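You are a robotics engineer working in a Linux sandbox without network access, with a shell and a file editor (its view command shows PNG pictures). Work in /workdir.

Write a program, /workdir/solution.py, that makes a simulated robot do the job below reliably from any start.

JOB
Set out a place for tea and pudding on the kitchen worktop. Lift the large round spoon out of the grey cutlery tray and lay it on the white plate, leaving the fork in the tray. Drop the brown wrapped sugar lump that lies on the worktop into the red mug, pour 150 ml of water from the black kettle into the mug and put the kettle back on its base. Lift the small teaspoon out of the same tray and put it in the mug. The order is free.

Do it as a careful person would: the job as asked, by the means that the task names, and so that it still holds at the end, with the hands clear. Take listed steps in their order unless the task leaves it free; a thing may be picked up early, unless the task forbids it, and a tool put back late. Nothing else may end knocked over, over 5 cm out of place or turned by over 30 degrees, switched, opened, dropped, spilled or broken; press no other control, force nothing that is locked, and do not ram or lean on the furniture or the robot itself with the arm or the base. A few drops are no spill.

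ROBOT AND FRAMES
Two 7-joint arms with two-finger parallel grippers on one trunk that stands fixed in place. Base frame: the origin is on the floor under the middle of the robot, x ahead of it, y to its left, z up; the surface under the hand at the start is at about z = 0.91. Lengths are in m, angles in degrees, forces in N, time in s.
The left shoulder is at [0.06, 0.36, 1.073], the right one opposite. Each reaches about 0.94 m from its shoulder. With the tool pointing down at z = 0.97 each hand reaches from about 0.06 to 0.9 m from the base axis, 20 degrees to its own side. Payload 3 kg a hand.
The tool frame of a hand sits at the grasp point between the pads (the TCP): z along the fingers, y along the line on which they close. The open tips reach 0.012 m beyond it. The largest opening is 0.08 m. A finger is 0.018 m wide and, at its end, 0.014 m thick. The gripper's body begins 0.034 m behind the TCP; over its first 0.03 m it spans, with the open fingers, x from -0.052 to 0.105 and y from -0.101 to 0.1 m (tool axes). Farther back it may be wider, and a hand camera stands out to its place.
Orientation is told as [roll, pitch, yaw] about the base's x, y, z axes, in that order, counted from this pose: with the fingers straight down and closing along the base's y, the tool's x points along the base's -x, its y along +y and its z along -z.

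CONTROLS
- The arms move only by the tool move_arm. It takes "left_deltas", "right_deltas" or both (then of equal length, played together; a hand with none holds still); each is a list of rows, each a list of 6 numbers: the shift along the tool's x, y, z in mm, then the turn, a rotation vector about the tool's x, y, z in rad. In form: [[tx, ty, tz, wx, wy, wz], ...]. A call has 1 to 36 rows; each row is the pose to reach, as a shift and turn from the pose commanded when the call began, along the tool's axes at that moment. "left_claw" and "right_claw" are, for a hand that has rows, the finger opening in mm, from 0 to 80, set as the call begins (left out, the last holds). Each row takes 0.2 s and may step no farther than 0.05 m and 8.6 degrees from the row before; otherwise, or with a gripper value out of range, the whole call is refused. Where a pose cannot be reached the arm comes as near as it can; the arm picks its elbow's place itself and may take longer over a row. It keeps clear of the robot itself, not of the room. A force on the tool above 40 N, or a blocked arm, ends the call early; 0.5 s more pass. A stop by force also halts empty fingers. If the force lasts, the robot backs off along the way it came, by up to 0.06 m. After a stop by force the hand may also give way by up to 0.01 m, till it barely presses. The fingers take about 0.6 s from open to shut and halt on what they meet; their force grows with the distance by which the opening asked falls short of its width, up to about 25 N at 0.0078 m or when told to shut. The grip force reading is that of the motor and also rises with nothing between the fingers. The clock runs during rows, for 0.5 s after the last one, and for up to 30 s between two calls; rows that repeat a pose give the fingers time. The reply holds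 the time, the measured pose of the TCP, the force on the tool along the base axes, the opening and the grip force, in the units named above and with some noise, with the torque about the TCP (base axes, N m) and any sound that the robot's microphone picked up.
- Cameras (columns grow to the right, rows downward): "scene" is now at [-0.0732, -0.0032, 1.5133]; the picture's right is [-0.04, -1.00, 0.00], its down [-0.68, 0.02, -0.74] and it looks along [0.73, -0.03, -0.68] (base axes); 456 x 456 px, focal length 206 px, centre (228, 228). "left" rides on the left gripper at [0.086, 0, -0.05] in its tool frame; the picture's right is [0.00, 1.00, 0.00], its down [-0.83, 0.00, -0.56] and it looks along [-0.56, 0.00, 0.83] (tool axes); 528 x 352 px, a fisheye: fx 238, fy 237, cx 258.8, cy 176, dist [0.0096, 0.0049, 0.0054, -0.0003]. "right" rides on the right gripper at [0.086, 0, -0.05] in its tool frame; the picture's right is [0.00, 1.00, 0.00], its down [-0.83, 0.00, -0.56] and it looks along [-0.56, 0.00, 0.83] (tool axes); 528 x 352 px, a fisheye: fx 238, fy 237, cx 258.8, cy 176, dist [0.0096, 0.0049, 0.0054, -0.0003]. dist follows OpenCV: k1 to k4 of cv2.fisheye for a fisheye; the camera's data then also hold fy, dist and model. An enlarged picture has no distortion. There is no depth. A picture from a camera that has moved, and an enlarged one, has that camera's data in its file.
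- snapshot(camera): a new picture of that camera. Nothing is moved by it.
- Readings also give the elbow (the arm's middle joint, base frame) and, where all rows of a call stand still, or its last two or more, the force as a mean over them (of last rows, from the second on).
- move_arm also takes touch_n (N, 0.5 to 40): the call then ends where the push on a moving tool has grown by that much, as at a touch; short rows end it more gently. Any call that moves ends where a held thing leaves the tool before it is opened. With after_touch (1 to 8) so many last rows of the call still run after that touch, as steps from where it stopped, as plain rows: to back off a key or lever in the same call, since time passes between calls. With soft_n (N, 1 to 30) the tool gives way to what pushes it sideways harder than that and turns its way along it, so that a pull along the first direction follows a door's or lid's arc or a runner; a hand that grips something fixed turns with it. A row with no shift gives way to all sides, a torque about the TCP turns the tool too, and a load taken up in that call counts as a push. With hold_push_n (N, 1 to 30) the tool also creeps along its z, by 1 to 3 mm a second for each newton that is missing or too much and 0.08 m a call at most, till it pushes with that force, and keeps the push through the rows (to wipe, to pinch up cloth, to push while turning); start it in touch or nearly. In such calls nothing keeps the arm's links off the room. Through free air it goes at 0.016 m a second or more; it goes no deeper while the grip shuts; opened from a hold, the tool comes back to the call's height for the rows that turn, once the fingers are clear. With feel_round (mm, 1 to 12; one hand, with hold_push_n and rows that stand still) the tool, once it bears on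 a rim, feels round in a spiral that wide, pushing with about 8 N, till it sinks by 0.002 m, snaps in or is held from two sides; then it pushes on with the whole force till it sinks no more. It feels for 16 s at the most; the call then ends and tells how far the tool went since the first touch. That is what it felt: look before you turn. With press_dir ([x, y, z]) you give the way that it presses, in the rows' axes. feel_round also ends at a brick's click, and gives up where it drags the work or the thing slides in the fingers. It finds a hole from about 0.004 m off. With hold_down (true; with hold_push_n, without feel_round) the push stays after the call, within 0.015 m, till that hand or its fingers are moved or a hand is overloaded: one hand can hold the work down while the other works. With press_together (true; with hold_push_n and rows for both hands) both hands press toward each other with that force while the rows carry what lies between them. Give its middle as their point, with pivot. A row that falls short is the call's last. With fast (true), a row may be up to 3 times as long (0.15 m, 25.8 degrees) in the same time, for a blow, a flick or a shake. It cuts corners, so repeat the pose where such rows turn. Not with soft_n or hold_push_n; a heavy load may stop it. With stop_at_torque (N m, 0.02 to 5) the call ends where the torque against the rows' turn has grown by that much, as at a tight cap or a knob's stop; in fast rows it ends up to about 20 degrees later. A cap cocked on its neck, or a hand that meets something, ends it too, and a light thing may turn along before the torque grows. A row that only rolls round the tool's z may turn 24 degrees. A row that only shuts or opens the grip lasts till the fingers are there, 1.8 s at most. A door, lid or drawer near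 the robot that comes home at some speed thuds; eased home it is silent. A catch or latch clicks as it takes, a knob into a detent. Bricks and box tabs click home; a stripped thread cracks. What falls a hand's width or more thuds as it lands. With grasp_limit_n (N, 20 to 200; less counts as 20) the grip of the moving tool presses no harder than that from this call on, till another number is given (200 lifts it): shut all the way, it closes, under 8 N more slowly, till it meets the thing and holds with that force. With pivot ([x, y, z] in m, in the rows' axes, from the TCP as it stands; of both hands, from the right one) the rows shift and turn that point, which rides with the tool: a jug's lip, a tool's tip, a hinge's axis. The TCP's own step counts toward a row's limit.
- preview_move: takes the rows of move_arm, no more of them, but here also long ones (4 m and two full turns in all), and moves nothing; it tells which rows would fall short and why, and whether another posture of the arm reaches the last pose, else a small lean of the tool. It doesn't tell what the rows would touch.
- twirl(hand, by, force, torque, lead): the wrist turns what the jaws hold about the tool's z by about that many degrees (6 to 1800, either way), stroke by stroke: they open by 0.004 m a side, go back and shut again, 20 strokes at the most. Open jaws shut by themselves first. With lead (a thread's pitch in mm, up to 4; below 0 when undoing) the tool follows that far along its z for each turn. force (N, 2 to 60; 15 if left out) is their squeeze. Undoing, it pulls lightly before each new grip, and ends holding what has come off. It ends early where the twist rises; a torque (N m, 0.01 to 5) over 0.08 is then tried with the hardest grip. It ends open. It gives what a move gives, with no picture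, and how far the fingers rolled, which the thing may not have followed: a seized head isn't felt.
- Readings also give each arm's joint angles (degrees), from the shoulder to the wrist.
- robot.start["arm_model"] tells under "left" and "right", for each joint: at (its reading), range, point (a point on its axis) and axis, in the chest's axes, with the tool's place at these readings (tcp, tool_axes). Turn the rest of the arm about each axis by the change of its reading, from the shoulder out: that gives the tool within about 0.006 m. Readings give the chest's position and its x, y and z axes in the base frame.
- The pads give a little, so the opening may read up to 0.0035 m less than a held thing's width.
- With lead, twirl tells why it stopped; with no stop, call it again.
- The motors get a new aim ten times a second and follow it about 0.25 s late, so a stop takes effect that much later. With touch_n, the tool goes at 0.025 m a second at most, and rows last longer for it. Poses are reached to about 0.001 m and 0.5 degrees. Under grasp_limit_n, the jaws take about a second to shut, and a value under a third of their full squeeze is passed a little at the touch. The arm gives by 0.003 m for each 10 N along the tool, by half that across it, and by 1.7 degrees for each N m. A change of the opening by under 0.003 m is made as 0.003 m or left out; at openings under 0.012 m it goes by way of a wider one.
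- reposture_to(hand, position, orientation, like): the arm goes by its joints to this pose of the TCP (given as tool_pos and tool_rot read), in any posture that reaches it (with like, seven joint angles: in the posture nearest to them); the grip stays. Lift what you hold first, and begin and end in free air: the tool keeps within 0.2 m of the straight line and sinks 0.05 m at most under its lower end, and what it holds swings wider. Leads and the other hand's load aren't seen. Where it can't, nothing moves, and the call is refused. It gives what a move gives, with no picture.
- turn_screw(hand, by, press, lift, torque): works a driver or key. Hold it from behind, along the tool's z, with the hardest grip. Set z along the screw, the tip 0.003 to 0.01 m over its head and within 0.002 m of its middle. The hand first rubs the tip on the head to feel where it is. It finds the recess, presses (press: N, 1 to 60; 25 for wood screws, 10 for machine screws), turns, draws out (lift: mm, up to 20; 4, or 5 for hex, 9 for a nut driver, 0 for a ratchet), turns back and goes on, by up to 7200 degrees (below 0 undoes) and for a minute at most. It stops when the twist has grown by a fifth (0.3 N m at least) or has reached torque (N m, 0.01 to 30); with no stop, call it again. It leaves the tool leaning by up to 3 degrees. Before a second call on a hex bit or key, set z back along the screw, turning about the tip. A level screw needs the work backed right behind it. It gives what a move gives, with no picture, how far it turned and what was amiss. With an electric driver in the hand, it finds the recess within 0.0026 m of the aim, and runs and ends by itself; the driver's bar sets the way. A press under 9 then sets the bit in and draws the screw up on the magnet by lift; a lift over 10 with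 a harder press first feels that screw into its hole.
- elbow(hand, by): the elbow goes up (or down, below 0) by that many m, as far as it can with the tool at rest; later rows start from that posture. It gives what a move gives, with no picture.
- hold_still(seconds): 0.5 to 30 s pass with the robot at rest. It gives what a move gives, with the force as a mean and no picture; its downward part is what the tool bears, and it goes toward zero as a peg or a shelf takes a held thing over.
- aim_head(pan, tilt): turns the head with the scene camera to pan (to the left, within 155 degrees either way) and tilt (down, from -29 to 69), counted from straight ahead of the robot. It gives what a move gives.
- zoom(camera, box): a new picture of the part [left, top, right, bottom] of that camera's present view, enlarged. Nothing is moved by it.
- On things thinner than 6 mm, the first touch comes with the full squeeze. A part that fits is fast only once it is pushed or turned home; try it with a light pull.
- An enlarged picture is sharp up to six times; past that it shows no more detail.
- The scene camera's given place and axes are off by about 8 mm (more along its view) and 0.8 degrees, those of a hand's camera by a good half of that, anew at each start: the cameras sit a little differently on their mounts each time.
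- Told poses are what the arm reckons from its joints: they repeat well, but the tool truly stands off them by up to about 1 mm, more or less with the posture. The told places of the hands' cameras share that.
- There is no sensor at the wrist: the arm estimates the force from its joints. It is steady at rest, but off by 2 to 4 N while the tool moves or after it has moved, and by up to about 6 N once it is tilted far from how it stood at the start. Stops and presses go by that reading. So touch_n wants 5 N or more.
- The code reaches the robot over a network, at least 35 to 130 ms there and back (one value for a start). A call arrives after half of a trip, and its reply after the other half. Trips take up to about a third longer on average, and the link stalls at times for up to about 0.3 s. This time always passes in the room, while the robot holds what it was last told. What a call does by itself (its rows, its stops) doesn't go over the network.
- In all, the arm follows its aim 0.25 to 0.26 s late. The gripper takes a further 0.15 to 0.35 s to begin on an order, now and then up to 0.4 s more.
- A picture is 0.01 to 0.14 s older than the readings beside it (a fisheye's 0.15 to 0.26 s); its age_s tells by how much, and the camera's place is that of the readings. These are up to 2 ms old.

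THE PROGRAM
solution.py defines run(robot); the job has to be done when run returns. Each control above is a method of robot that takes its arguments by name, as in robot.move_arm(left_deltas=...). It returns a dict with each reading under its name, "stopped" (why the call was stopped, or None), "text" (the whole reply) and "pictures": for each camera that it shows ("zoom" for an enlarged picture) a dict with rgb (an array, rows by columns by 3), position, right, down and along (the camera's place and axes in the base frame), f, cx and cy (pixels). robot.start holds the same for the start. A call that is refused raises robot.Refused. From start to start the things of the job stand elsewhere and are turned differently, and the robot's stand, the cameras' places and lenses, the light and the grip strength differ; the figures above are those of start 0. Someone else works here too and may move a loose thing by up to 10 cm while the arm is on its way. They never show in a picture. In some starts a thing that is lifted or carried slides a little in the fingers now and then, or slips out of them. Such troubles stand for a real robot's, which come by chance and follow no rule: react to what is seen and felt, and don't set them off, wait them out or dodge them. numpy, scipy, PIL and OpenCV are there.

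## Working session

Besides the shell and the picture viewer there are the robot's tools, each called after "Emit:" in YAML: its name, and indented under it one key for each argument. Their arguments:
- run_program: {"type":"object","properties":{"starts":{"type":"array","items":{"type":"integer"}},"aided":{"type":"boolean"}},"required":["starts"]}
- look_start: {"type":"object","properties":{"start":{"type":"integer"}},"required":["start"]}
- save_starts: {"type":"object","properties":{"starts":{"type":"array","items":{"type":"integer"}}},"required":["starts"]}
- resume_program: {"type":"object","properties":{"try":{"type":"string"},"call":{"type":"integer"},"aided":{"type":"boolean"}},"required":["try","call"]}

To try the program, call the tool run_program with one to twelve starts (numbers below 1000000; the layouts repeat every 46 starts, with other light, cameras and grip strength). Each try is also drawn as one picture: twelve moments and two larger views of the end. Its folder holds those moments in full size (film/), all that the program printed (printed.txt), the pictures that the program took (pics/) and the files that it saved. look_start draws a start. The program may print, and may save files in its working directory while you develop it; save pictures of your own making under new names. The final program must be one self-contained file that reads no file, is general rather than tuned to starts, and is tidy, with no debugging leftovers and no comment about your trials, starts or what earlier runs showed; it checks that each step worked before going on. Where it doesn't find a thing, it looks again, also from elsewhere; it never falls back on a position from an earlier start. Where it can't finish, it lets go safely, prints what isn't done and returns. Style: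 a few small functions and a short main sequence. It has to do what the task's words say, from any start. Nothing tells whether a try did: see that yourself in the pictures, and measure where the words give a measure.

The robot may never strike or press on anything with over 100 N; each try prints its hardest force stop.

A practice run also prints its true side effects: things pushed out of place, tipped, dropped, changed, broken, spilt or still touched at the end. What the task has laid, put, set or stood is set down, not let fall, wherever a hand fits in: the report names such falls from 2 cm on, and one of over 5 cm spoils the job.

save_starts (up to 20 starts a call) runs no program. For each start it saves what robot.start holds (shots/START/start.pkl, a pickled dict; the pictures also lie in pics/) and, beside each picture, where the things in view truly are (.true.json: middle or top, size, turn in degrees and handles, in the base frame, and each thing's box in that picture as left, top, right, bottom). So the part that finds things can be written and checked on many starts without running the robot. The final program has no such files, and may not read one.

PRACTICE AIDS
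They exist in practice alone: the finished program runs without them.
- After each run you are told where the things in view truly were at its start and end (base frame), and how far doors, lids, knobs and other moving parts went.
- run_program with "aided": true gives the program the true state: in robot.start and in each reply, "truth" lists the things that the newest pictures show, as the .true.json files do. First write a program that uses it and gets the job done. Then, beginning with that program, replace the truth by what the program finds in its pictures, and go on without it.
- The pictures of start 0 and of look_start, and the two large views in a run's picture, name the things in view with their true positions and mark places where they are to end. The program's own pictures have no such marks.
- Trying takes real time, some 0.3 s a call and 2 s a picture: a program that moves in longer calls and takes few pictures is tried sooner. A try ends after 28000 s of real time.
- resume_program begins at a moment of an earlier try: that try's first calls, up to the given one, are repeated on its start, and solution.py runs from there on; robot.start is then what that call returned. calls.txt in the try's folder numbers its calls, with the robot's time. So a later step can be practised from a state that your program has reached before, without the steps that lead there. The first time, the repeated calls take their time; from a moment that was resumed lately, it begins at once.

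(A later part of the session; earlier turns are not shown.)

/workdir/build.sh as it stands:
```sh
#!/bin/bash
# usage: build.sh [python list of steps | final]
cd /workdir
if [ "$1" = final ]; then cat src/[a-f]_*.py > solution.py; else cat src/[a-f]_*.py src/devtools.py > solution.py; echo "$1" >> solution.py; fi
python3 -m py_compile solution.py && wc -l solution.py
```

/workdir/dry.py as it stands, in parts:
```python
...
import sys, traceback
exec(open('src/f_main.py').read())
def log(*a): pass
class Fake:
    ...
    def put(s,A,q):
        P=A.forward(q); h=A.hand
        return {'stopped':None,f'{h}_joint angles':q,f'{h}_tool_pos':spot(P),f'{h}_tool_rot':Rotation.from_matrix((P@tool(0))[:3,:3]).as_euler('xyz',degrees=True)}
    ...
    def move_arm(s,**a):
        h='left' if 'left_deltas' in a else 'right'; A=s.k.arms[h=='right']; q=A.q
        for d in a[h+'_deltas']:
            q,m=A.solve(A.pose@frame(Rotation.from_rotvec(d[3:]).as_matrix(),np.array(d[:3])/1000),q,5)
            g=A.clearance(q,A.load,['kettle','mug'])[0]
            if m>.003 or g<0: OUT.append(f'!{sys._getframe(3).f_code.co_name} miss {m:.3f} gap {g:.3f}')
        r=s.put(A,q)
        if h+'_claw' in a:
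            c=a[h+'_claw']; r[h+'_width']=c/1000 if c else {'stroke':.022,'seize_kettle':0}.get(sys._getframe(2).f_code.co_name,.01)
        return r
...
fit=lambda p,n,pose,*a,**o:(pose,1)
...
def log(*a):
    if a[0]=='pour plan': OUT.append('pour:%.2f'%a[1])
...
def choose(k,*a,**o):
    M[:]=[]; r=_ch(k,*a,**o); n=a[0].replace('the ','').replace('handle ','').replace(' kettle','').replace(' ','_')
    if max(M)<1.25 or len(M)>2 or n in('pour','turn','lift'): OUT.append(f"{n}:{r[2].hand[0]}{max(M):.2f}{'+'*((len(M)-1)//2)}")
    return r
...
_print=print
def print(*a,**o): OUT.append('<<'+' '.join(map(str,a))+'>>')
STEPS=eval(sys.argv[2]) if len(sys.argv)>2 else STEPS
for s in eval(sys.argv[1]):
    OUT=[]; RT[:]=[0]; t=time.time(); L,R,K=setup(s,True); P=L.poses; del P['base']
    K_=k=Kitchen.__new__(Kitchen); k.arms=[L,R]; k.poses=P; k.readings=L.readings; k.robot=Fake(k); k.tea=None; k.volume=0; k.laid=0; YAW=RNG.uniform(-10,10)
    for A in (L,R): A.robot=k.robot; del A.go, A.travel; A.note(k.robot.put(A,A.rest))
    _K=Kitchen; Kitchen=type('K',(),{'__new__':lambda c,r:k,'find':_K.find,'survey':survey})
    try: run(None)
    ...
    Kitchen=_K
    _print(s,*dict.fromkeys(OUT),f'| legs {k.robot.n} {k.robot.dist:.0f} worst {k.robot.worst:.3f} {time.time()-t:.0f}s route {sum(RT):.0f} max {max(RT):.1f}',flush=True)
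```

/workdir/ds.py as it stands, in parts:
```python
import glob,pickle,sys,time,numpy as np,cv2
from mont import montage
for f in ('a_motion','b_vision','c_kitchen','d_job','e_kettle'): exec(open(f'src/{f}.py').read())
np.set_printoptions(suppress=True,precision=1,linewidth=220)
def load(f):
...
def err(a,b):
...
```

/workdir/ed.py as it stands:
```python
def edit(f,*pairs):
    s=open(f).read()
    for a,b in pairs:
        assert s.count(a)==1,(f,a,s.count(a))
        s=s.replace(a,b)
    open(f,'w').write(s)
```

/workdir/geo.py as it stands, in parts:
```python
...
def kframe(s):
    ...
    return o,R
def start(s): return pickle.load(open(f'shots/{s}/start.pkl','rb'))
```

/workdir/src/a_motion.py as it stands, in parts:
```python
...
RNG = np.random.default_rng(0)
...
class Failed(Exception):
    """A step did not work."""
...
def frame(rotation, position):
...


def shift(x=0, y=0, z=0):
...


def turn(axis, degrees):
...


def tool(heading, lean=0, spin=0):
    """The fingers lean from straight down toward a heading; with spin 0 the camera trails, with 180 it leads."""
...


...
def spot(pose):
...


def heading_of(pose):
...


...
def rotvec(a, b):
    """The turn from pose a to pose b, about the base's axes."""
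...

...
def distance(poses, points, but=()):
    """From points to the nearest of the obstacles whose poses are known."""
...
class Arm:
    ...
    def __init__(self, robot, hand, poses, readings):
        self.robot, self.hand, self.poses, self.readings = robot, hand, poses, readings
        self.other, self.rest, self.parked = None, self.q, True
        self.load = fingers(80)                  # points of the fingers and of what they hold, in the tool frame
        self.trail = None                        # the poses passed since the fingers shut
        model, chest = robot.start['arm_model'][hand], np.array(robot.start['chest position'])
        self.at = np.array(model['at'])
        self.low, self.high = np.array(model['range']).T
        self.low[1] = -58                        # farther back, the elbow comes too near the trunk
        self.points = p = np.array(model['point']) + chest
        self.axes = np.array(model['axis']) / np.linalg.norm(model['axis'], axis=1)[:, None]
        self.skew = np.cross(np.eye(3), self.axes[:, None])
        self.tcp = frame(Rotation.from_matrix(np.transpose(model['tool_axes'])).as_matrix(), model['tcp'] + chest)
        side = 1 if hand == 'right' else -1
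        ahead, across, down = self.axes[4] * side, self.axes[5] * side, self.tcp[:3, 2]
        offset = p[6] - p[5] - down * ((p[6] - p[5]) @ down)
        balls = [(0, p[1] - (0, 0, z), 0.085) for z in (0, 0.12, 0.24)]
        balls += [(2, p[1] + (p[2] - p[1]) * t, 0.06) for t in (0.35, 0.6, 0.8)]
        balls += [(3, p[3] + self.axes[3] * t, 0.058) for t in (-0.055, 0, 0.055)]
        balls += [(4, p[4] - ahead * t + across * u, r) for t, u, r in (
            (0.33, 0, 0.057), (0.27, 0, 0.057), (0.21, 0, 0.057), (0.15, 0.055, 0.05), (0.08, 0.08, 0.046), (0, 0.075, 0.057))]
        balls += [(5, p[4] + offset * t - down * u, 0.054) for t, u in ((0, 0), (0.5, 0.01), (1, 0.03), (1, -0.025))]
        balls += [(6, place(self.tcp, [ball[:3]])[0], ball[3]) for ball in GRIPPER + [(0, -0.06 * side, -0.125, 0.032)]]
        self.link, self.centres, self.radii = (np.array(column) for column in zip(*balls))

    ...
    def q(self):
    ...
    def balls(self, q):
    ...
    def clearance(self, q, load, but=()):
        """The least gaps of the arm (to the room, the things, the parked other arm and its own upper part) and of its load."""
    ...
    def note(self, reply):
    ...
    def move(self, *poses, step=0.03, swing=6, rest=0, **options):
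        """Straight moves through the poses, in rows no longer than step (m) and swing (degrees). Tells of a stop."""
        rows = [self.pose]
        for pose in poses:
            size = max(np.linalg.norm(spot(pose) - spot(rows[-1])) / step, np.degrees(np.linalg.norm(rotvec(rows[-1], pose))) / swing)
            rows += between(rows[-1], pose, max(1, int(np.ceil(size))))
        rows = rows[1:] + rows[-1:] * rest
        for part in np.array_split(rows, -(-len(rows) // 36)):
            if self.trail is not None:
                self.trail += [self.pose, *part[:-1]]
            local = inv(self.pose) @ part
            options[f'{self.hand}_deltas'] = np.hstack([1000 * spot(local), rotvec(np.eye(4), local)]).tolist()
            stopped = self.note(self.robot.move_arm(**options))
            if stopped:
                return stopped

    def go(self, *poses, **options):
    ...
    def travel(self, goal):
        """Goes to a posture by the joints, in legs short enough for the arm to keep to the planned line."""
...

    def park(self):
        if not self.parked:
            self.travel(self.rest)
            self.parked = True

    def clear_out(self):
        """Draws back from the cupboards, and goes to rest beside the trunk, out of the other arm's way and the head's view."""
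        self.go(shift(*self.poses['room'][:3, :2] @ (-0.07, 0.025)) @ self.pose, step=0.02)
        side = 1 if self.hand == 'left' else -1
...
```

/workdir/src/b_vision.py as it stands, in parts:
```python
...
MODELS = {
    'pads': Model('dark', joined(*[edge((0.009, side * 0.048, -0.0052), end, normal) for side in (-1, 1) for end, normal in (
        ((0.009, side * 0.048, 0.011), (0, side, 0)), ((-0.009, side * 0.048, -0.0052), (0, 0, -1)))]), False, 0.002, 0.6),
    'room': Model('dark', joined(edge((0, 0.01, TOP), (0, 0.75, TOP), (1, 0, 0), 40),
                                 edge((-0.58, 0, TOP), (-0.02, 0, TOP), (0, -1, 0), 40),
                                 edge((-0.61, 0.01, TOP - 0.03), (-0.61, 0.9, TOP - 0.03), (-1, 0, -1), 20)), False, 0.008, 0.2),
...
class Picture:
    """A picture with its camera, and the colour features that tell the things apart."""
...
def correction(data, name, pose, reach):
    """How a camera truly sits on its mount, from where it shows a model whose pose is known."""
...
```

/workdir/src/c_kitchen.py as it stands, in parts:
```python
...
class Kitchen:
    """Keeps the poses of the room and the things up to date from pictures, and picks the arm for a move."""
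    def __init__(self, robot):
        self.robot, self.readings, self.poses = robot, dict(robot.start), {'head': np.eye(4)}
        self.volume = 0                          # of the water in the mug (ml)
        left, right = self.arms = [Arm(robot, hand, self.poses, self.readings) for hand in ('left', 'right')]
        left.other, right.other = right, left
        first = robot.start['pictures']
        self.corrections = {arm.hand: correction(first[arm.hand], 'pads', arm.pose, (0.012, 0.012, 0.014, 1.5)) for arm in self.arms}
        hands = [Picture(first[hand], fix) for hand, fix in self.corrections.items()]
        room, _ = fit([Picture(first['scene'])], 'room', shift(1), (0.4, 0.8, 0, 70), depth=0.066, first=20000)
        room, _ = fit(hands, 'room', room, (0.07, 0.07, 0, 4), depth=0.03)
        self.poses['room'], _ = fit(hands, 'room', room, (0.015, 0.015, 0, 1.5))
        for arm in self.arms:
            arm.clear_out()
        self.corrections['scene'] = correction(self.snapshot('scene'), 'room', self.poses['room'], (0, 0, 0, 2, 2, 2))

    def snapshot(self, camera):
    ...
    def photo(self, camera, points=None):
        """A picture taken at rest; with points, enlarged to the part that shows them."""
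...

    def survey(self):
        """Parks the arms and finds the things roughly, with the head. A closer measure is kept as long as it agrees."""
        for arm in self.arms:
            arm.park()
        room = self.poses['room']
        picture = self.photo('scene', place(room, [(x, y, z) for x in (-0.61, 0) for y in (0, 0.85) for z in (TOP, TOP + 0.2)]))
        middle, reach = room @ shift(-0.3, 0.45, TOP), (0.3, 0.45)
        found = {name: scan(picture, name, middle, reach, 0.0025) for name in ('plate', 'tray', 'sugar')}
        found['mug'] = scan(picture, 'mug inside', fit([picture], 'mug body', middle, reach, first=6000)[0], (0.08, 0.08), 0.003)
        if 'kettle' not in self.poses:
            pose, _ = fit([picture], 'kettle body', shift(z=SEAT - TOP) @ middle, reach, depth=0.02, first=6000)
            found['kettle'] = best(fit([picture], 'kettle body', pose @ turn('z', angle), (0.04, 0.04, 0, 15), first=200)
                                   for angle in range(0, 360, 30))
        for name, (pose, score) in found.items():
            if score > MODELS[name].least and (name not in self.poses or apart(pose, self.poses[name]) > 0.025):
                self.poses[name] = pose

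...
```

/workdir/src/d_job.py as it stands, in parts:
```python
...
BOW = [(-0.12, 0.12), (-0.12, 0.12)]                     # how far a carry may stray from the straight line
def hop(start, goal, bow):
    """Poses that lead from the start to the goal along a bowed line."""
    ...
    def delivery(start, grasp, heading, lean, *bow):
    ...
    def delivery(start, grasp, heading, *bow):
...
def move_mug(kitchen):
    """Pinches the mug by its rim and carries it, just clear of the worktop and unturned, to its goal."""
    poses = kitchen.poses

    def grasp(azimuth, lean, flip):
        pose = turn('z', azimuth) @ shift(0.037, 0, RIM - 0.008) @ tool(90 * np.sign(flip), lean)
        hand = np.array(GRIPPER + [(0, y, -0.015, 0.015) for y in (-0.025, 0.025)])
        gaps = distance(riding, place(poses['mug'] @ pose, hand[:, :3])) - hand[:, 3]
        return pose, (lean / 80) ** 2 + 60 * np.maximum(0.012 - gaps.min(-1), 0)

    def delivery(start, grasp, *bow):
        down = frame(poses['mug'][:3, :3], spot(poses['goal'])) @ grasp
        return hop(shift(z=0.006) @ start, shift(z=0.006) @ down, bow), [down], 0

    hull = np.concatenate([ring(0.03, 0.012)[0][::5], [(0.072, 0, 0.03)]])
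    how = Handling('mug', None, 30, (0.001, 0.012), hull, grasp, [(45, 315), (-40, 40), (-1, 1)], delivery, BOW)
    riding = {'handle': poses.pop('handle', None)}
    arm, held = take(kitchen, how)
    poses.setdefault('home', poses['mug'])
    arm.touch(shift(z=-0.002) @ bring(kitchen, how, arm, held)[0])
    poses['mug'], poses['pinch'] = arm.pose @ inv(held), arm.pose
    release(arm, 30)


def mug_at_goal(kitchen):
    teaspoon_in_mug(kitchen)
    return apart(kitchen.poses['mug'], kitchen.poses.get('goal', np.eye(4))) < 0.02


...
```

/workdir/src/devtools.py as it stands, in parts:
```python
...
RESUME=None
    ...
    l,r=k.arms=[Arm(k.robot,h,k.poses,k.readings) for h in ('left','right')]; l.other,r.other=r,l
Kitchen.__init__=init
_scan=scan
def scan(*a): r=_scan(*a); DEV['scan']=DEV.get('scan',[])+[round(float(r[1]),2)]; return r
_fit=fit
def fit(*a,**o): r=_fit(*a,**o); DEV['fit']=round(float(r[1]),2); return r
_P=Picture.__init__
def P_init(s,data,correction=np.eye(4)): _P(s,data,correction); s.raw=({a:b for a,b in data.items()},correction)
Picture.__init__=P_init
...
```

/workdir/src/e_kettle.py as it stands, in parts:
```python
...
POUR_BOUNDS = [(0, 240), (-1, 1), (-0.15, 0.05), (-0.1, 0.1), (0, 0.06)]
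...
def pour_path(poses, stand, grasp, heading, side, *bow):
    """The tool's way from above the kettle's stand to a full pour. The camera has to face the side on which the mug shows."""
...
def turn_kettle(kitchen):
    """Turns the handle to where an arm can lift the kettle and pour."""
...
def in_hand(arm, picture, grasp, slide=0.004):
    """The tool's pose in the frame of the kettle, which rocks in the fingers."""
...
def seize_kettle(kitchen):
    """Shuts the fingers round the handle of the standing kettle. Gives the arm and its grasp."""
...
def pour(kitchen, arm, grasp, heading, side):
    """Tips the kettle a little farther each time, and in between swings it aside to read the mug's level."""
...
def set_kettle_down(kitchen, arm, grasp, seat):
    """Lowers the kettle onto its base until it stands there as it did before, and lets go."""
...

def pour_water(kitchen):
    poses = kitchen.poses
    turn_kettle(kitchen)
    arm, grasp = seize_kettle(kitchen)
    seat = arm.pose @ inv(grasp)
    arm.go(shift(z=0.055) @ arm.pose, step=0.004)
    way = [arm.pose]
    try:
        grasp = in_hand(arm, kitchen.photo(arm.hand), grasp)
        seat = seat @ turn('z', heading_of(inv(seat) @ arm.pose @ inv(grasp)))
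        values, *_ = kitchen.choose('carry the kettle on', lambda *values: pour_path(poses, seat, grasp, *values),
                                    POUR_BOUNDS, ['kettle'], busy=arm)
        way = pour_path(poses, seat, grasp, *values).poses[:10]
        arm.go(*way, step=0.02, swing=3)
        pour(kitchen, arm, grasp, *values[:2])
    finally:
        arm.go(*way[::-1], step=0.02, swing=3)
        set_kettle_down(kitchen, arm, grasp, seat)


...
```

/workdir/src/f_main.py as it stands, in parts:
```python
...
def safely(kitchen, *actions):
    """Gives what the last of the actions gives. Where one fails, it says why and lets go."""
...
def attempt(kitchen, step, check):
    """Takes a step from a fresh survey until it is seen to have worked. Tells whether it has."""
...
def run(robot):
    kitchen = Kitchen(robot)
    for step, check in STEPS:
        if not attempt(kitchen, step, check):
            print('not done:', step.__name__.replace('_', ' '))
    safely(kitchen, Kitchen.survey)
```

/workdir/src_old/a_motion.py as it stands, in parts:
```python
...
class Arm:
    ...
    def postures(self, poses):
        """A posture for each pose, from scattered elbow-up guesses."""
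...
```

```bash
cd /workdir; export OMP_NUM_THREADS=1 OPENBLAS_NUM_THREADS=1; python3 - <<'E'
from ed import edit
edit('src/c_kitchen.py',
("""        first = robot.start['pictures']
        self.corrections = {arm.hand: correction(first[arm.hand], 'pads', arm.pose, (0.012, 0.012, 0.014, 1.5)) for arm in self.arms}
        hands = [Picture(first[hand], fix) for hand, fix in self.corrections.items()]
        room, _ = fit([Picture(first['scene'])], 'room', shift(1), (0.4, 0.8, 0, 70), depth=0.066, first=20000)
        room, _ = fit(hands, 'room', room, (0.07, 0.07, 0, 4), depth=0.03)
        self.poses['room'], _ = fit(hands, 'room', room, (0.015, 0.015, 0, 1.5))
        for arm in self.arms:
            arm.clear_out()
        self.corrections['scene'] = correction(self.snapshot('scene'), 'room', self.poses['room'], (0, 0, 0, 2, 2, 2))
""","""        self.corrections = {'scene': np.eye(4)}
        for arm in self.arms:
            self.corrections[arm.hand] = correction(robot.start['pictures'][arm.hand], 'pads', arm.pose, (0.012, 0.012, 0.014, 1.5))

    def get_ready(self):
        \"\"\"Finds the room, sends the arms to rest and sets the head's camera true. Tells whether it has.\"\"\"
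        hands = [self.photo(arm.hand) for arm in self.arms]
        room, _ = fit([self.photo('scene')], 'room', shift(1), (0.4, 0.8, 0, 70), depth=0.066, first=20000)
        room, _ = fit(hands, 'room', room, (0.07, 0.07, 0, 4), depth=0.03)
        self.poses['room'], score = fit(hands, 'room', room, (0.015, 0.015, 0, 1.5))
        if score < MODELS['room'].least:
            raise Failed('the worktop is not seen')
        for arm in self.arms:
            arm.clear_out()
        self.corrections['scene'] = correction(self.snapshot('scene'), 'room', self.poses['room'], (0, 0, 0, 2, 2, 2))
        return True
"""))
edit('src/f_main.py',
("""    kitchen = Kitchen(robot)
    for step, check in STEPS:
        if not attempt(kitchen, step, check):
            print('not done:', step.__name__.replace('_', ' '))
    safely(kitchen, Kitchen.survey)
""","""    kitchen = Kitchen(robot)
    ready = any(safely(kitchen, Kitchen.get_ready) for _ in range(3))
    for step, check in STEPS:
        if not (ready and attempt(kitchen, step, check)):
            print('not done:', step.__name__.replace('_', ' '))
    safely(kitchen, Kitchen.park)
"""))
edit('src/c_kitchen.py',
("""    def survey(self):
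        \"\"\"Parks the arms and finds the things roughly, with the head. A closer measure is kept as long as it agrees.\"\"\"
        for arm in self.arms:
            arm.park()
""","""    def park(self):
        for arm in self.arms:
            arm.park()

    def survey(self):
        \"\"\"Parks the arms and finds the things roughly, with the head. A closer measure is kept as long as it agrees.\"\"\"
        self.park()
"""))
edit('src/devtools.py',("Kitchen.__init__=init\n","Kitchen.__init__=init\n_gr=Kitchen.get_ready\ndef get_ready(k):\n    if RESUME: return True\n    r=_gr(k); log('ready'); return r\nKitchen.get_ready=get_ready\n"))
edit('dry.py',("'survey':survey})","'survey':survey,'get_ready':lambda k:True,'park':survey})"))
E
ls shots | wc -l; cat > g2.py <<'E'
from ds import *
import geo
out=[]
for s in sorted(int(x) for x in __import__('os').listdir('shots')):
    st=pickle.load(open(f'shots/{s}/start.pkl','rb')); first=st['pictures']
    hands=[]
    for h in ('left','right'):
        pose=frame(Rotation.from_euler('xyz',st[h+'_tool_rot'],degrees=True).as_matrix(),st[h+'_tool_pos'])@tool(0)
        hands.append(Picture(first[h],correction(first[h],'pads',pose,(0.012,0.012,0.014,1.5))))
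    room,a=fit([Picture(first['scene'])],'room',shift(1),(0.4,0.8,0,70),depth=0.066,first=20000)
    room,b=fit(hands,'room',room,(0.07,0.07,0,4),depth=0.03)
    room,c=fit(hands,'room',room,(0.015,0.015,0,1.5))
    o,K=geo.kframe(s); e=err(room,frame(K,o)@shift(.18,-.374))
    print(s,'%.2f %.2f %.2f'%(a,b,c),e[0][:2],e[1][2].round(1),flush=True)
E
sleep 400; tail -n 8 mine/dry_?.txt | cut -c1-400
```

```text
46
==> mine/dry_a.txt <==
26 pour:r1.54 turn:r1.44 turn:r1.57 lift:r1.52 | legs 105 4032 worst 0.021 55s route 6 max 0.6
28 pour:r1.54 turn:r1.34 turn:r1.58 lift:r1.51 | legs 91 3505 worst 0.024 52s route 5 max 0.5
30 pour:r1.53 turn:r1.51 lift:r1.53 !pour_water miss 0.010 gap 0.020 !pour_water miss 0.012 gap 0.003 !pour_water miss 0.014 gap -0.012 !pour_water miss 0.015 gap -0.024 !pour_water miss 0.016 gap -0.034 !pour_water miss 0.017 gap -0.041 !pour_water miss 0.018 gap -0.049 !pour_water miss 0.019 gap -0.059 !pour_water miss 0.020 gap -0.067 !pour_water miss 0.002 gap -0.079 !pour_water miss 0.000 gap
32 pour:r1.51 turn:r1.27 turn:r1.56 lift:r1.53 | legs 67 2520 worst 0.019 41s route 1 max 0.1
34 pour:r1.52 turn:r1.47 lift:r1.52 sugar:l1.22 | legs 84 3480 worst 0.032 45s route 3 max 0.5
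36 mug:r1.29+ pour:r1.47 turn:r1.21 turn:l1.55 lift:r1.49 sugar:r1.22 mug:r1.16++ | legs 78 3059 worst 0.019 72s route 1 max 0.1
38 pour:r1.53 turn:r1.37 lift:r1.52 teaspoon:l1.23 | legs 68 2510 worst 0.021 49s route 1 max 0.1
40 pour:r1.45 turn:r1.22 turn:r1.56 lift:r1.43 !release miss 0.005 gap 0.019 teaspoon:r1.14++ | legs 78 2806 worst 0.019 72s route 1 max 0.2

==> mine/dry_b.txt <==
15 pour:r1.46 turn:r1.24 turn:l1.54 lift:r1.42 | legs 82 3306 worst 0.034 55s route 1 max 0.2
17 pour:r1.46 turn:r1.23+ turn:r1.56 lift:r1.42 mug:r1.13++ | legs 81 3294 worst 0.025 78s route 1 max 0.2
19 pour:r1.47 turn:r1.39 turn:r1.56 lift:r1.51 !set_kettle_down miss 0.005 gap 0.058 !set_kettle_down miss 0.008 gap 0.054 !set_kettle_down miss 0.010 gap 0.049 !set_kettle_down miss 0.016 gap 0.051 !set_kettle_down miss 0.019 gap 0.033 !set_kettle_down miss 0.006 gap 0.041 !set_kettle_down miss 0.011 gap 0.040 !set_kettle_down miss 0.020 gap 0.046 !set_kettle_down miss 0.003 gap 0.035 !set_kettle
21 pour:r1.46 turn:l1.29 turn:l1.56 lift:r1.47 carry_on:r1.19+ | legs 81 2861 worst 0.022 64s route 2 max 0.3
23 pour:r1.48 turn:r1.41 turn:r1.57 lift:r1.48 !release miss 0.004 gap 0.024 <<no arm can carry the kettle on>> pour:r1.53 turn:l1.54 lift:r1.54 sugar:l1.22+ | legs 117 4514 worst 0.016 86s route 4 max 0.5
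25 pour:r1.54 turn:r1.41 turn:l1.56 lift:r1.40 mug:l1.04++ | legs 95 3442 worst 0.006 61s route 3 max 0.6
27 pour:r1.48 turn:l1.37 turn:l1.57 lift:r1.48 | legs 78 2803 worst 0.023 47s route 2 max 0.5
29 pour:r1.50 turn:r1.24 turn:l1.54 <<no arm can lift the kettle>> pour:r1.53 turn:l1.49 lift:r1.53 sugar:r1.21+ | legs 90 3315 worst 0.014 105s route 2 max 0.2
```

```bash
cd /workdir; grep "^30 " mine/dry_a.txt | cut -c1-2500; sleep 240; tail -n 7 mine/dry_?.txt | cut -c1-300
```

```text
30 pour:r1.53 turn:r1.51 lift:r1.53 !pour_water miss 0.010 gap 0.020 !pour_water miss 0.012 gap 0.003 !pour_water miss 0.014 gap -0.012 !pour_water miss 0.015 gap -0.024 !pour_water miss 0.016 gap -0.034 !pour_water miss 0.017 gap -0.041 !pour_water miss 0.018 gap -0.049 !pour_water miss 0.019 gap -0.059 !pour_water miss 0.020 gap -0.067 !pour_water miss 0.002 gap -0.079 !pour_water miss 0.000 gap -0.083 !pour_water miss 0.000 gap -0.089 !pour_water miss 0.000 gap -0.098 !pour_water miss 0.000 gap -0.108 !pour_water miss 0.000 gap -0.122 !pour_water miss 0.000 gap -0.137 !pour_water miss 0.000 gap -0.149 !pour_water miss 0.000 gap -0.152 !pour_water miss 0.000 gap -0.150 !pour_water miss 0.000 gap -0.168 !pour_water miss 0.000 gap -0.167 !pour_water miss 0.000 gap -0.130 !pour_water miss 0.000 gap -0.111 !pour_water miss 0.000 gap -0.107 !pour_water miss 0.000 gap -0.100 !pour_water miss 0.000 gap -0.091 !pour_water miss 0.000 gap -0.079 !pour_water miss 0.000 gap -0.066 !pour_water miss 0.000 gap -0.051 !pour_water miss 0.000 gap -0.035 !pour_water miss 0.000 gap -0.021 !pour_water miss 0.000 gap -0.014 !pour_water miss 0.000 gap -0.004 !set_kettle_down miss 0.002 gap -0.001 !set_kettle_down miss 0.003 gap -0.002 !set_kettle_down miss 0.003 gap -0.003 !set_kettle_down miss 0.003 gap -0.004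 !release miss 0.000 gap -0.004 !release miss 0.003 gap -0.002 !release miss 0.004 gap -0.000 !release miss 0.004 gap 0.002 !release miss 0.004 gap 0.003 !release miss 0.003 gap 0.002 mug:l0.49++ | legs 98 3783 worst 0.002 63s route 3 max 0.5
==> mine/dry_a.txt <==
32 pour:r1.51 turn:r1.27 turn:r1.56 lift:r1.53 | legs 67 2520 worst 0.019 41s route 1 max 0.1
34 pour:r1.52 turn:r1.47 lift:r1.52 sugar:l1.22 | legs 84 3480 worst 0.032 45s route 3 max 0.5
36 mug:r1.29+ pour:r1.47 turn:r1.21 turn:l1.55 lift:r1.49 sugar:r1.22 mug:r1.16++ | legs 78 3059 worst 0.019 72s route 1 max 0.1
38 pour:r1.53 turn:r1.37 lift:r1.52 teaspoon:l1.23 | legs 68 2510 worst 0.021 49s route 1 max 0.1
40 pour:r1.45 turn:r1.22 turn:r1.56 lift:r1.43 !release miss 0.005 gap 0.019 teaspoon:r1.14++ | legs 78 2806 worst 0.019 72s route 1 max 0.2
42 pour:r1.38 turn:r1.22++ turn:l1.55 lift:r1.36 mug:r1.18++ | legs 89 3364 worst 0.025 89s route 2 max 0.3
44 pour:r1.54 turn:r1.42 turn:r1.57 lift:r1.51 sugar:r1.18++ teaspoon:l1.21 | legs 109 3976 worst 0.023 75s route 6 max 1.1

==> mine/dry_b.txt <==
17 pour:r1.46 turn:r1.23+ turn:r1.56 lift:r1.42 mug:r1.13++ | legs 81 3294 worst 0.025 78s route 1 max 0.2
19 pour:r1.47 turn:r1.39 turn:r1.56 lift:r1.51 !set_kettle_down miss 0.005 gap 0.058 !set_kettle_down miss 0.008 gap 0.054 !set_kettle_down miss 0.010 gap 0.049 !set_kettle_down miss 0.016 gap 0.051 !set_kettle_down miss 0.019 gap 0.033 !set_kettle_down miss 0.006 gap 0.041 !set_kettle_down miss 0.0
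21 pour:r1.46 turn:l1.29 turn:l1.56 lift:r1.47 carry_on:r1.19+ | legs 81 2861 worst 0.022 64s route 2 max 0.3
23 pour:r1.48 turn:r1.41 turn:r1.57 lift:r1.48 !release miss 0.004 gap 0.024 <<no arm can carry the kettle on>> pour:r1.53 turn:l1.54 lift:r1.54 sugar:l1.22+ | legs 117 4514 worst 0.016 86s route 4 max 0.5
25 pour:r1.54 turn:r1.41 turn:l1.56 lift:r1.40 mug:l1.04++ | legs 95 3442 worst 0.006 61s route 3 max 0.6
27 pour:r1.48 turn:l1.37 turn:l1.57 lift:r1.48 | legs 78 2803 worst 0.023 47s route 2 max 0.5
29 pour:r1.50 turn:r1.24 turn:l1.54 <<no arm can lift the kettle>> pour:r1.53 turn:l1.49 lift:r1.53 sugar:r1.21+ | legs 90 3315 worst 0.014 105s route 2 max 0.2
```

```bash
cd /workdir; export OMP_NUM_THREADS=1 OPENBLAS_NUM_THREADS=1; python3 - <<'E'
from ed import edit
edit('dry.py',("""            if m>.003 or g<0: OUT.append(f'!{sys._getframe(3).f_code.co_name} miss {m:.3f} gap {g:.3f}')
        r=s.put(A,q)""","""            if m>.003 or g<0:
                n=sys._getframe(3).f_code.co_name; BAD[n]=(round(max(BAD.get(n,(0,1))[0],float(m)),3),round(min(BAD.get(n,(0,1))[1],float(g)),3))
        if VERB and sys._getframe(3).f_code.co_name in ('aim','pour_water','set_kettle_down'): _print(sys._getframe(3).f_code.co_name,len(a[h+'_deltas']),q.round(),'miss %.3f gap %.3f'%(m,g))
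        r=s.put(A,q)"""),
("STEPS=eval(sys.argv[2]) if len(sys.argv)>2 else STEPS","STEPS=eval(sys.argv[2]) if len(sys.argv)>2 else STEPS\nimport os; VERB=os.environ.get('VERB')"),
("OUT=[]; RT[:]=[0]","OUT=[]; BAD={}; RT[:]=[0]"),
("YAW=RNG.uniform(-10,10)","YAW=float(os.environ.get('YAW',RNG.uniform(-8,8)))"),
("*dict.fromkeys(OUT),f'|","*dict.fromkeys(OUT),BAD or '',f'| yaw {YAW:.0f}"))
E
VERB=1 YAW=0 python3 -W ignore dry.py '[30]' 'STEPS[:2]'
```

```text
pour_water 3 [ 66.  57. -31.  62. -77.  58. -64.] miss 0.000 gap 0.056
pour_water 3 [ 55.  66. -30.  44. -73.  55. -71.] miss 0.000 gap 0.042
pour_water 14 [ 55.  62. -29.  43. -72.  55. -76.] miss 0.000 gap 0.092
pour_water 25 [ 78.  26. -20.  74. -41.  93. -54.] miss 0.000 gap 0.049
aim 14 [ 78. -18. -20. 123. -35.  66. -37.] miss 0.000 gap 0.129
aim 10 [ 76.   2. -27. 107. -27.  59. -47.] miss 0.000 gap 0.129
aim 29 [ 74.  -5. -29. 114. -20.  49. -49.] miss 0.000 gap 0.138
aim 9 [ 75.  -0. -27. 109. -25.  56. -47.] miss 0.000 gap 0.138
aim 10 [ 78. -16. -20. 125. -33.  61. -35.] miss 0.000 gap 0.126
aim 10 [ 76.  -0. -27. 109. -25.  56. -47.] miss 0.000 gap 0.138
aim 29 [ 74.  -7. -30. 117. -18.  46. -51.] miss 0.000 gap 0.134
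aim 9 [ 75.  -2. -28. 112. -23.  53. -48.] miss 0.000 gap 0.143
aim 10 [ 77. -19. -21. 127. -32.  58. -35.] miss 0.000 gap 0.133
aim 10 [ 75.  -2. -28. 112. -23.  53. -48.] miss 0.000 gap 0.143
aim 29 [ 74.  -8. -31. 119. -15.  43. -52.] miss 0.000 gap 0.131
aim 9 [ 75.  -4. -29. 114. -21.  50. -49.] miss 0.000 gap 0.139
aim 10 [ 76. -21. -21. 129. -31.  55. -36.] miss 0.000 gap 0.140
aim 10 [ 75.  -4. -29. 114. -21.  50. -49.] miss 0.000 gap 0.139
aim 29 [ 74. -10. -33. 121. -13.  41. -54.] miss 0.000 gap 0.127
aim 9 [ 74.  -6. -30. 116. -19.  47. -50.] miss 0.000 gap 0.135
aim 10 [ 74. -23. -21. 131. -29.  52. -37.] miss 0.000 gap 0.148
aim 10 [ 75.  -6. -30. 116. -19.  47. -50.] miss 0.000 gap 0.135
aim 29 [ 75. -12. -34. 122. -10.  39. -57.] miss 0.000 gap 0.123
aim 9 [ 74.  -8. -31. 118. -16.  44. -52.] miss 0.000 gap 0.132
aim 10 [ 73. -25. -22. 134. -27.  48. -38.] miss 0.000 gap 0.155
aim 10 [ 75.  -8. -32. 118. -16.  44. -52.] miss 0.000 gap 0.132
aim 28 [ 75. -13. -36. 123.  -8.  38. -58.] miss 0.000 gap 0.121
aim 9 [ 75.  -9. -32. 119. -15.  43. -53.] miss 0.000 gap 0.130
aim 10 [ 72. -26. -22. 135. -26.  47. -39.] miss 0.000 gap 0.160
aim 10 [ 75.  -9. -33. 119. -15.  43. -53.] miss 0.000 gap 0.130
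aim 28 [ 76. -13. -36. 124.  -7.  37. -58.] miss 0.000 gap 0.119
aim 9 [ 75.  -9. -33. 120. -14.  42. -53.] miss 0.000 gap 0.129
aim 10 [ 72. -27. -23. 135. -26.  46. -39.] miss 0.000 gap 0.161
aim 10 [ 75.  -9. -33. 120. -14.  42. -53.] miss 0.000 gap 0.129
aim 28 [ 76. -13. -36. 124.  -7.  37. -59.] miss 0.000 gap 0.118
aim 9 [ 75.  -9. -33. 120. -14.  42. -53.] miss 0.000 gap 0.128
aim 10 [ 72. -27. -23. 135. -26.  46. -39.] miss 0.000 gap 0.162
aim 10 [ 76.  -9. -33. 120. -14.  42. -53.] miss 0.000 gap 0.128
aim 28 [ 76. -13. -37. 124.  -7.  37. -59.] miss 0.000 gap 0.117
aim 9 [ 75.  -9. -33. 120. -14.  42. -53.] miss 0.000 gap 0.128
aim 10 [ 73. -27. -23. 136. -26.  46. -39.] miss 0.000 gap 0.163
aim 10 [ 76.  -9. -34. 120. -14.  42. -53.] miss 0.000 gap 0.128
aim 28 [ 76. -13. -37. 124.  -7.  37. -59.] miss 0.000 gap 0.117
aim 9 [ 76.  -9. -34. 120. -14.  42. -53.] miss 0.000 gap 0.128
aim 10 [ 73. -27. -23. 136. -26.  46. -39.] miss 0.000 gap 0.163
pour_water 21 [ 76.  30. -18.  70. -46.  94. -58.] miss 0.000 gap 0.048
pour_water 21 [ 54.  62. -27.  44. -74.  55. -76.] miss 0.000 gap 0.088
set_kettle_down 7 [ 55.  64. -28.  45. -75.  55. -72.] miss 0.000 gap 0.060
set_kettle_down 1 [ 55.  64. -28.  45. -75.  55. -72.] miss 0.000 gap 0.060
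set_kettle_down 11 [ 55.  65. -28.  45. -75.  55. -70.] miss 0.000 gap 0.043
set_kettle_down 1 [ 55.  66. -28.  45. -75.  55. -70.] miss 0.000 gap 0.039
30 pour:r1.53 turn:l1.44 lift:r1.39  | yaw 0 legs 53 2132 worst 0.030 28s route 3 max 0.8
```

```bash
cd /workdir; export OMP_NUM_THREADS=1 OPENBLAS_NUM_THREADS=1; python3 - <<'E'
from ed import edit
edit('src/e_kettle.py',
("""def pour_water(kitchen):
    poses = kitchen.poses
    turn_kettle(kitchen)
    arm, grasp = seize_kettle(kitchen)
    seat = arm.pose @ inv(grasp)
    arm.go(shift(z=0.055) @ arm.pose, step=0.004)
    way = [arm.pose]
    try:
        grasp = in_hand(arm, kitchen.photo(arm.hand), grasp)
        seat = seat @ turn('z', heading_of(inv(seat) @ arm.pose @ inv(grasp)))
        values, *_ = kitchen.choose('carry the kettle on', lambda *values: pour_path(poses, seat, grasp, *values),
                                    POUR_BOUNDS, ['kettle'], busy=arm)
        way = pour_path(poses, seat, grasp, *values).poses[:10]
        arm.go(*way, step=0.02, swing=3)
        pour(kitchen, arm, grasp, *values[:2])
    finally:
        arm.go(*way[::-1], step=0.02, swing=3)
        set_kettle_down(kitchen, arm, grasp, seat)
""","""def serve(kitchen, arm, grasp, seat):
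    \"\"\"Carries the lifted kettle to the mug, pours, and comes back through the same postures.\"\"\"
    def path(*values):
        return pour_path(kitchen.poses, seat, grasp, *values)

    values, *_ = kitchen.choose('carry the kettle on', path, POUR_BOUNDS, ['kettle'], busy=arm)
    way = path(*values).poses[:10]
    arm.go(*way, step=0.02, swing=3)
    posture = arm.q
    try:
        pour(kitchen, arm, grasp, *values[:2])
    finally:
        arm.go(way[-1], step=0.02, swing=3)
        arm.travel(posture)
        arm.go(*way[::-1], step=0.02, swing=3)


def pour_water(kitchen):
    turn_kettle(kitchen)
    arm, grasp = seize_kettle(kitchen)
    seat = arm.pose @ inv(grasp)
    arm.go(shift(z=0.055) @ arm.pose, step=0.004)
    try:
        grasp = in_hand(arm, kitchen.photo(arm.hand), grasp)
        seat = seat @ turn('z', heading_of(inv(seat) @ arm.pose @ inv(grasp)))
        serve(kitchen, arm, grasp, seat)
    finally:
        set_kettle_down(kitchen, arm, grasp, seat)
"""))
edit('src/a_motion.py',
("""            if self.trail is not None:
                self.trail += [self.pose, *part[:-1]]
            local = inv(self.pose) @ part
            options[f'{self.hand}_deltas'] = np.hstack([1000 * spot(local), rotvec(np.eye(4), local)]).tolist()
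            stopped = self.note(self.robot.move_arm(**options))
            if stopped:
""","""            start = self.pose
            local = inv(start) @ part
            options[f'{self.hand}_deltas'] = np.hstack([1000 * spot(local), rotvec(np.eye(4), local)]).tolist()
            stopped = self.note(self.robot.move_arm(**options))
            if self.trail is not None:
                self.trail += [start, *part[:np.linalg.norm(part - self.pose, axis=(1, 2)).argmin()]]
            if stopped:
"""))
edit('dry.py',("g=A.clearance(q,A.load,['kettle','mug'])[0]\n","g=A.clearance(q,A.load,['kettle','mug'])[0]\n            if g<0: g=(distance(A.poses,A.balls(q)[3:],['kettle','mug'])-A.radii[3:]).min() if g>-.02 else g\n"),
("in ('aim','pour_water','set_kettle_down')","in ('aim','pour_water','serve','set_kettle_down')"))
E
tail -n 5 mine/dry_b.txt | cut -c1-600; python3 -W ignore g2.py > mine/g2.txt; cat mine/g2.txt | awk '{print $2,$3,$4}' | sort -n -k3 | head -5;  cat mine/g2.txt | cut -d' ' -f1,5- | tr '\n' ';'
```

```text
25 pour:r1.54 turn:r1.41 turn:l1.56 lift:r1.40 mug:l1.04++ | legs 95 3442 worst 0.006 61s route 3 max 0.6
27 pour:r1.48 turn:l1.37 turn:l1.57 lift:r1.48 | legs 78 2803 worst 0.023 47s route 2 max 0.5
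29 pour:r1.50 turn:r1.24 turn:l1.54 <<no arm can lift the kettle>> pour:r1.53 turn:l1.49 lift:r1.53 sugar:r1.21+ | legs 90 3315 worst 0.014 105s route 2 max 0.2
31 pour:r1.20++ turn:r1.24+ turn:r1.56 lift:r1.16++ <<no arm can carry the kettle on>> pour:r1.21 lift:r1.20++ turn:r1.55 lift:r1.19++ pour:r1.20+ <<not done: pour water>> teaspoon:r1.05++ carry_teaspoon_on:r1.15+ mug:r1.05++ | legs 235 8501 worst 0.021 388s route 12 max 0.6
33 pour:r1.54 turn:r1.26 turn:r1.56 lift:r1.53 | legs 67 2563 worst 0.014 48s route 1 max 0.2
0.66 0.50 0.33
0.70 0.48 0.35
0.72 0.49 0.38
0.65 0.51 0.39
0.65 0.52 0.39
0 [-0.1  0.8] -0.0;1 [2.1 6. ] 0.4;2 [ 5.4 12.4] 0.6;3 [1.1 0.4] 0.0;4 [-2.5  0.1] -0.1;5 [0.9 2.5] 0.1;6 [ 1.2 -3.3] -0.2;7 [-0.6 -0.2] -0.2;8 [2.7 2.6] 0.3;9 [-1.8  2.5] -0.2;10 [-2.7  5.5] 0.0;11 [-0.8 -0.1] -0.3;12 [-3.6  5.5] 0.3;13 [-3.7 -7.8] -0.7;14 [-6.4  0. ] -0.1;15 [ 2.4 -1.6] -0.3;16 [-1.   0.3] -0.0;17 [ 1.9 -2.9] -0.4;18 [6.9 1.1] 0.2;19 [-0.4  2.9] 0.1;20 [0.1 3.1] 0.0;21 [-0.8  0.7] -0.1;22 [5.2 5.8] 0.2;23 [-6.7 -5.6] -0.5;24 [0.6 3. ] 0.1;25 [-2.4  0.9] 0.1;26 [ 1.7 -0.4] -0.1;27 [ 2.3 -0.8] 0.2;28 [-6.5 -6. ] -0.7;29 [ 1.4 -2.7] -0.3;30 [ 6.5 -0.6] -0.0;31 [-0.6  4.5] 0.0;32 [7.2 0.4] 0.1;33 [-2.6  1. ] 0.1;34 [-9.7  3.2] -0.1;35 [15.7  8.2] 0.5;36 [ 4.4 -0.2] -0.1;37 [-1.6  1.5] -0.2;38 [-1.6 -2.6] -0.3;39 [2.6 3.7] 0.1;40 [0.3 3.2] 0.2;41 [-7.7  1.4] 0.2;42 [ 1.5 -5.1] -0.2;43 [ 1.  -0.8] 0.0;44 [ 4.2 -1.9] -0.0;45 [-4.6  6.1] -0.2;
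```

```bash
cd /workdir; export OMP_NUM_THREADS=1 OPENBLAS_NUM_THREADS=1; pkill -f dry.py; (python3 -W ignore dry.py '[35,37,39,41,43,45]' > mine/dry_c.txt 2>&1 &) ; timeout 570 python3 -W ignore dry.py '[3,7,10,19,23,30,31,12]' 'STEPS[:2]' | cut -c1-400; cat mine/dry_c.txt | cut -c1-400
```

```text
3 pour:r1.51 turn:l1.44 lift:r1.44  | yaw 4 legs 53 2072 worst 0.036 24s route 3 max 0.8
7 pour:r1.54 turn:r1.47 lift:r1.54  | yaw 1 legs 47 1784 worst 0.033 24s route 2 max 0.4
10 pour:r1.49 turn:r1.41 turn:r1.58 lift:r1.52  | yaw 6 legs 56 2013 worst 0.034 29s route 2 max 0.5
19 pour:r1.53 turn:r1.42 turn:r1.58 lift:r1.54  | yaw 2 legs 53 1998 worst 0.034 30s route 3 max 0.6
23 pour:r1.53 turn:r1.40 turn:r1.56 lift:l1.29  | yaw 5 legs 52 1948 worst 0.033 29s route 2 max 0.5
30 pour:r1.51 turn:r1.44 lift:r1.49  | yaw -3 legs 54 1963 worst 0.034 26s route 2 max 0.3
31 mug:r1.24 pour:r1.19++ turn:r1.23 turn:r1.51 turn:r1.59 lift:r1.20 carry_on:r1.20  | yaw -2 legs 66 2385 worst 0.025 79s route 3 max 0.7
12 pour:r1.20 turn:r1.27 turn:l1.56 lift:r1.26  | yaw 0 legs 46 1643 worst 0.021 25s route 1 max 0.6
35 pour:r1.52 turn:r1.49 lift:r1.49  | yaw 4 legs 96 3675 worst 0.007 42s route 4 max 0.7
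37 pour:r1.51 turn:r1.41 turn:r1.56 lift:r1.44 sugar:r1.25  | yaw 1 legs 95 3771 worst 0.036 52s route 4 max 0.7
39 pour:r1.51 turn:r1.36 turn:r1.57 lift:r1.50 ROUTE right [-118.0, 81.0, 148.0, 120.0, -43.0, 130.0, 19.0] [41.0, 61.0, 14.0, 49.0, -101.0, 95.0, -71.0] [[0.052, 0.042], [0.103, 0.041]] <<the right arm finds no free way>> turn:l1.54  | yaw 6 legs 96 3757 worst 0.032 74s route 6 max 1.5
41 pour:r1.52 turn:r1.50 lift:r1.53  | yaw 3 legs 84 3268 worst 0.031 49s route 4 max 0.7
```

```bash
cd /workdir; ./build.sh ''; for i in $(seq 50); do pgrep -f dry.py >/dev/null || break; sleep 10; done; tail -n 2 mine/dry_c.txt | cut -c1-900
```

```text
1331 solution.py
43 pour:r1.50 turn:r1.36 turn:r1.57 ROUTE right [69.0, 54.0, -56.0, 49.0, 3.0, 70.0, 86.0] [-145.0, 79.0, 147.0, 135.0, -37.0, 116.0, 1.0] [[0.042, 0.095], [0.064, 0.145]] <<the right arm finds no free way>> ROUTE right [71.0, 52.0, -57.0, 46.0, 2.0, 76.0, 86.0] [-145.0, 79.0, 147.0, 135.0, -37.0, 116.0, 1.0] [[0.047, 0.095], [0.115, 0.143]] turn:l1.56 lift:r1.46  | yaw 6 legs 110 4521 worst 0.018 74s route 13 max 2.4
45 mug:r1.06++ pour:l1.43 turn:l1.15++ lift:l1.43 sugar:l1.11++ teaspoon:l1.20++ <<no arm can handle the mug>> <<not done: return mug>>  | yaw -6 legs 88 3565 worst 0.016 207s route 1 max 0.1
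```

```bash
cd /workdir; export OMP_NUM_THREADS=1 OPENBLAS_NUM_THREADS=1; python3 - <<'E'
from ed import edit
edit('src/a_motion.py',("        self.low[1] = -58                        # farther back, the elbow comes too near the trunk","        self.low[:2] = -80, -58                  # beyond these, the elbow comes too near the trunk"))
edit('src/d_job.py',
("""    def delivery(start, grasp, *bow):
        down = frame(poses['mug'][:3, :3], spot(poses['goal'])) @ grasp
        return hop(shift(z=0.006) @ start, shift(z=0.006) @ down, bow), [down], 0
""","""    def delivery(start, grasp, x, y, *bow):
        down = shift(x, y) @ frame(poses['mug'][:3, :3], spot(poses['goal'])) @ grasp
        return hop(shift(z=0.006) @ start, shift(z=0.006) @ down, bow), [down], 4 * np.hypot(x, y)
"""),
("delivery, BOW)","delivery, [(-0.02, 0.02)] * 2 + BOW)"),
("np.eye(4))) < 0.02\n","np.eye(4))) < 0.036\n"))
E
(python3 -W ignore dry.py '[45]' > mine/dry_c.txt 2>&1 &) ; timeout 570 python3 -W ignore dry.py '[43,17,36]' | cut -c1-400; sleep 20; cat mine/dry_c.txt | cut -c1-400; ./build.sh ''
```

```text
43 pour:r1.53 turn:r1.42 turn:r1.57 lift:r1.50  | yaw 4 legs 102 3979 worst 0.031 54s route 5 max 1.0
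17 pour:r1.40 turn:r1.12++ turn:r1.56 lift:r1.29 mug:r1.18++  | yaw 1 legs 90 3381 worst 0.021 88s route 2 max 0.2
36 mug:r1.23++ pour:r1.50 turn:r1.30 lift:r1.50 sugar:r1.23 mug:r1.24  | yaw 5 legs 73 2767 worst 0.021 69s route 1 max 0.1
1331 solution.py
```

Emit:
run_program:
  starts: [2,5]
  aided: true

```text
start 2: the program ran to its end; ended at 830 s after 410 calls; force stops 0; side effects: none; picture: runs/034_start2/film.png
truly, at the start (base frame, m): spoon middle [0.6, 0.125, 0.917], turned 0.0 degrees; side plate middle [0.642, -0.038, 0.921], turned 179.0 degrees; wrapped sugar lump middle [0.49, -0.291, 0.916], turned -145.0 degrees; mug middle [0.678, -0.339, 0.956], turned 142.0 degrees; kettle middle [0.866, -0.164, 1.03], turned -78.0 degrees; teaspoon middle [0.6, 0.215, 0.917], turned 0.0 degrees; kettle lid middle [0.861, -0.139, 1.136], turned to -0.0 degrees (shut 0.0, open 82.0); spoon tray middle [0.6, 0.18, 0.925], turned 90.0 degrees; kettle switch middle [0.78, -0.207, 0.948], turned to 0.0 degrees (shut 0.0, open 14.0)
truly, at the end (base frame, m): spoon middle [0.637, -0.011, 0.936], turned -81.0 degrees; side plate middle [0.642, -0.038, 0.921], turned 179.0 degrees; mug middle [0.619, -0.305, 0.956], turned 139.0 degrees; kettle middle [0.829, -0.132, 1.03], turned 174.0 degrees; teaspoon middle [0.645, -0.309, 0.973], turned -131.0 degrees
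truly, parts that move: kettle lid turns from 0 (shut) to 82 (open) degrees: -0 at the start, -0 to -0 on the way, -0 at the end; kettle switch turns from 0 (shut) to 14 (open) degrees: 0 at the start, 0 to 0 on the way, 0 at the end; drinks cupboard door turns from 0 (shut) to 105 (open) degrees: 0 at the start, 0 to 0 on the way, 0 at the end; cutlery drawer slides from 0 (shut) to 420 (open) mm: 0 at the start, 0 to 0 on the way, 0 at the end; portion drawer slides from 0 (shut) to 420 (open) mm: 0 at the start, 0 to 0 on the way, 0 at the end; plate cupboard door turns from 0 (shut) to 95 (open) degrees: 0 at the start, 0 to 0 on the way, 0 at the end; dishwasher rinse key slides from 0 (shut) to 3 (open) mm: -0 at the start, -0 to -0 on the way, -0 at the end; dishwasher start key slides from 0 (shut) to 3 (open) mm: -0 at the start, -0 to -0 on the way, -0 at the end
the fingers missed the mug
solution.py:1147: UserWarning: Gimbal lock detected. Setting third angle to zero since it is not possible to uniquely determine all angles.
  arm, grasp = seize_kettle(kitchen)
the sugar is nowhere to be seen

start 5: the program ran to its end; ended at 660 s after 307 calls; force stops 0; side effects: none; picture: runs/034_start5/film.png
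truly, at the start (base frame, m): spoon middle [0.5, -0.075, 0.917], turned 0.0 degrees; side plate middle [0.417, -0.27, 0.921], turned -87.0 degrees; wrapped sugar lump middle [0.531, -0.409, 0.916], turned -159.0 degrees; mug middle [0.542, -0.634, 0.956], turned 106.0 degrees; kettle middle [0.766, -0.364, 1.03], turned -78.0 degrees; teaspoon middle [0.5, 0.015, 0.917], turned 0.0 degrees; spoon tray middle [0.5, -0.02, 0.925], turned 90.0 degrees; fork middle [0.5, 0.065, 0.917], turned 0.0 degrees; kettle lid middle [0.761, -0.339, 1.136], turned to -0.0 degrees (shut 0.0, open 82.0); kettle switch middle [0.68, -0.407, 0.948], turned to 0.0 degrees (shut 0.0, open 14.0)
truly, at the end (base frame, m): spoon middle [0.421, -0.249, 0.933], turned -118.0 degrees; side plate middle [0.417, -0.27, 0.921], turned -87.0 degrees; mug middle [0.526, -0.621, 0.956], turned 107.0 degrees; kettle middle [0.747, -0.313, 1.03], turned 117.0 degrees; kettle base top [0.76, -0.335, 0.927], turned 0.0 degrees; teaspoon middle [0.52, -0.633, 0.972], turned -19.0 degrees
truly, parts that move: kettle lid turns from 0 (shut) to 82 (open) degrees: -0 at the start, -0 to -0 on the way, -0 at the end; kettle switch turns from 0 (shut) to 14 (open) degrees: 0 at the start, 0 to 0 on the way, 0 at the end; cutlery drawer slides from 0 (shut) to 420 (open) mm: 0 at the start, 0 to 0 on the way, 0 at the end; portion drawer slides from 0 (shut) to 420 (open) mm: 0 at the start, 0 to 0 on the way, 0 at the end; dishwasher start key slides from 0 (shut) to 3 (open) mm: -0 at the start, -0 to -0 on the way, -0 at the end; dishwasher rinse key slides from 0 (shut) to 3 (open) mm: -0 at the start, -0 to -0 on the way, -0 at the end; dishwasher quick key slides from 0 (shut) to 3 (open) mm: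 -0 at the start, -0 to -0 on the way, -0 at the end; dishwasher eco key slides from 0 (shut) to 3 (open) mm: -0 at the start, -0 to -0 on the way, -0 at the end
solution.py:1147: UserWarning: Gimbal lock detected. Setting third angle to zero since it is not possible to uniquely determine all angles.
  arm, grasp = seize_kettle(kitchen)
```

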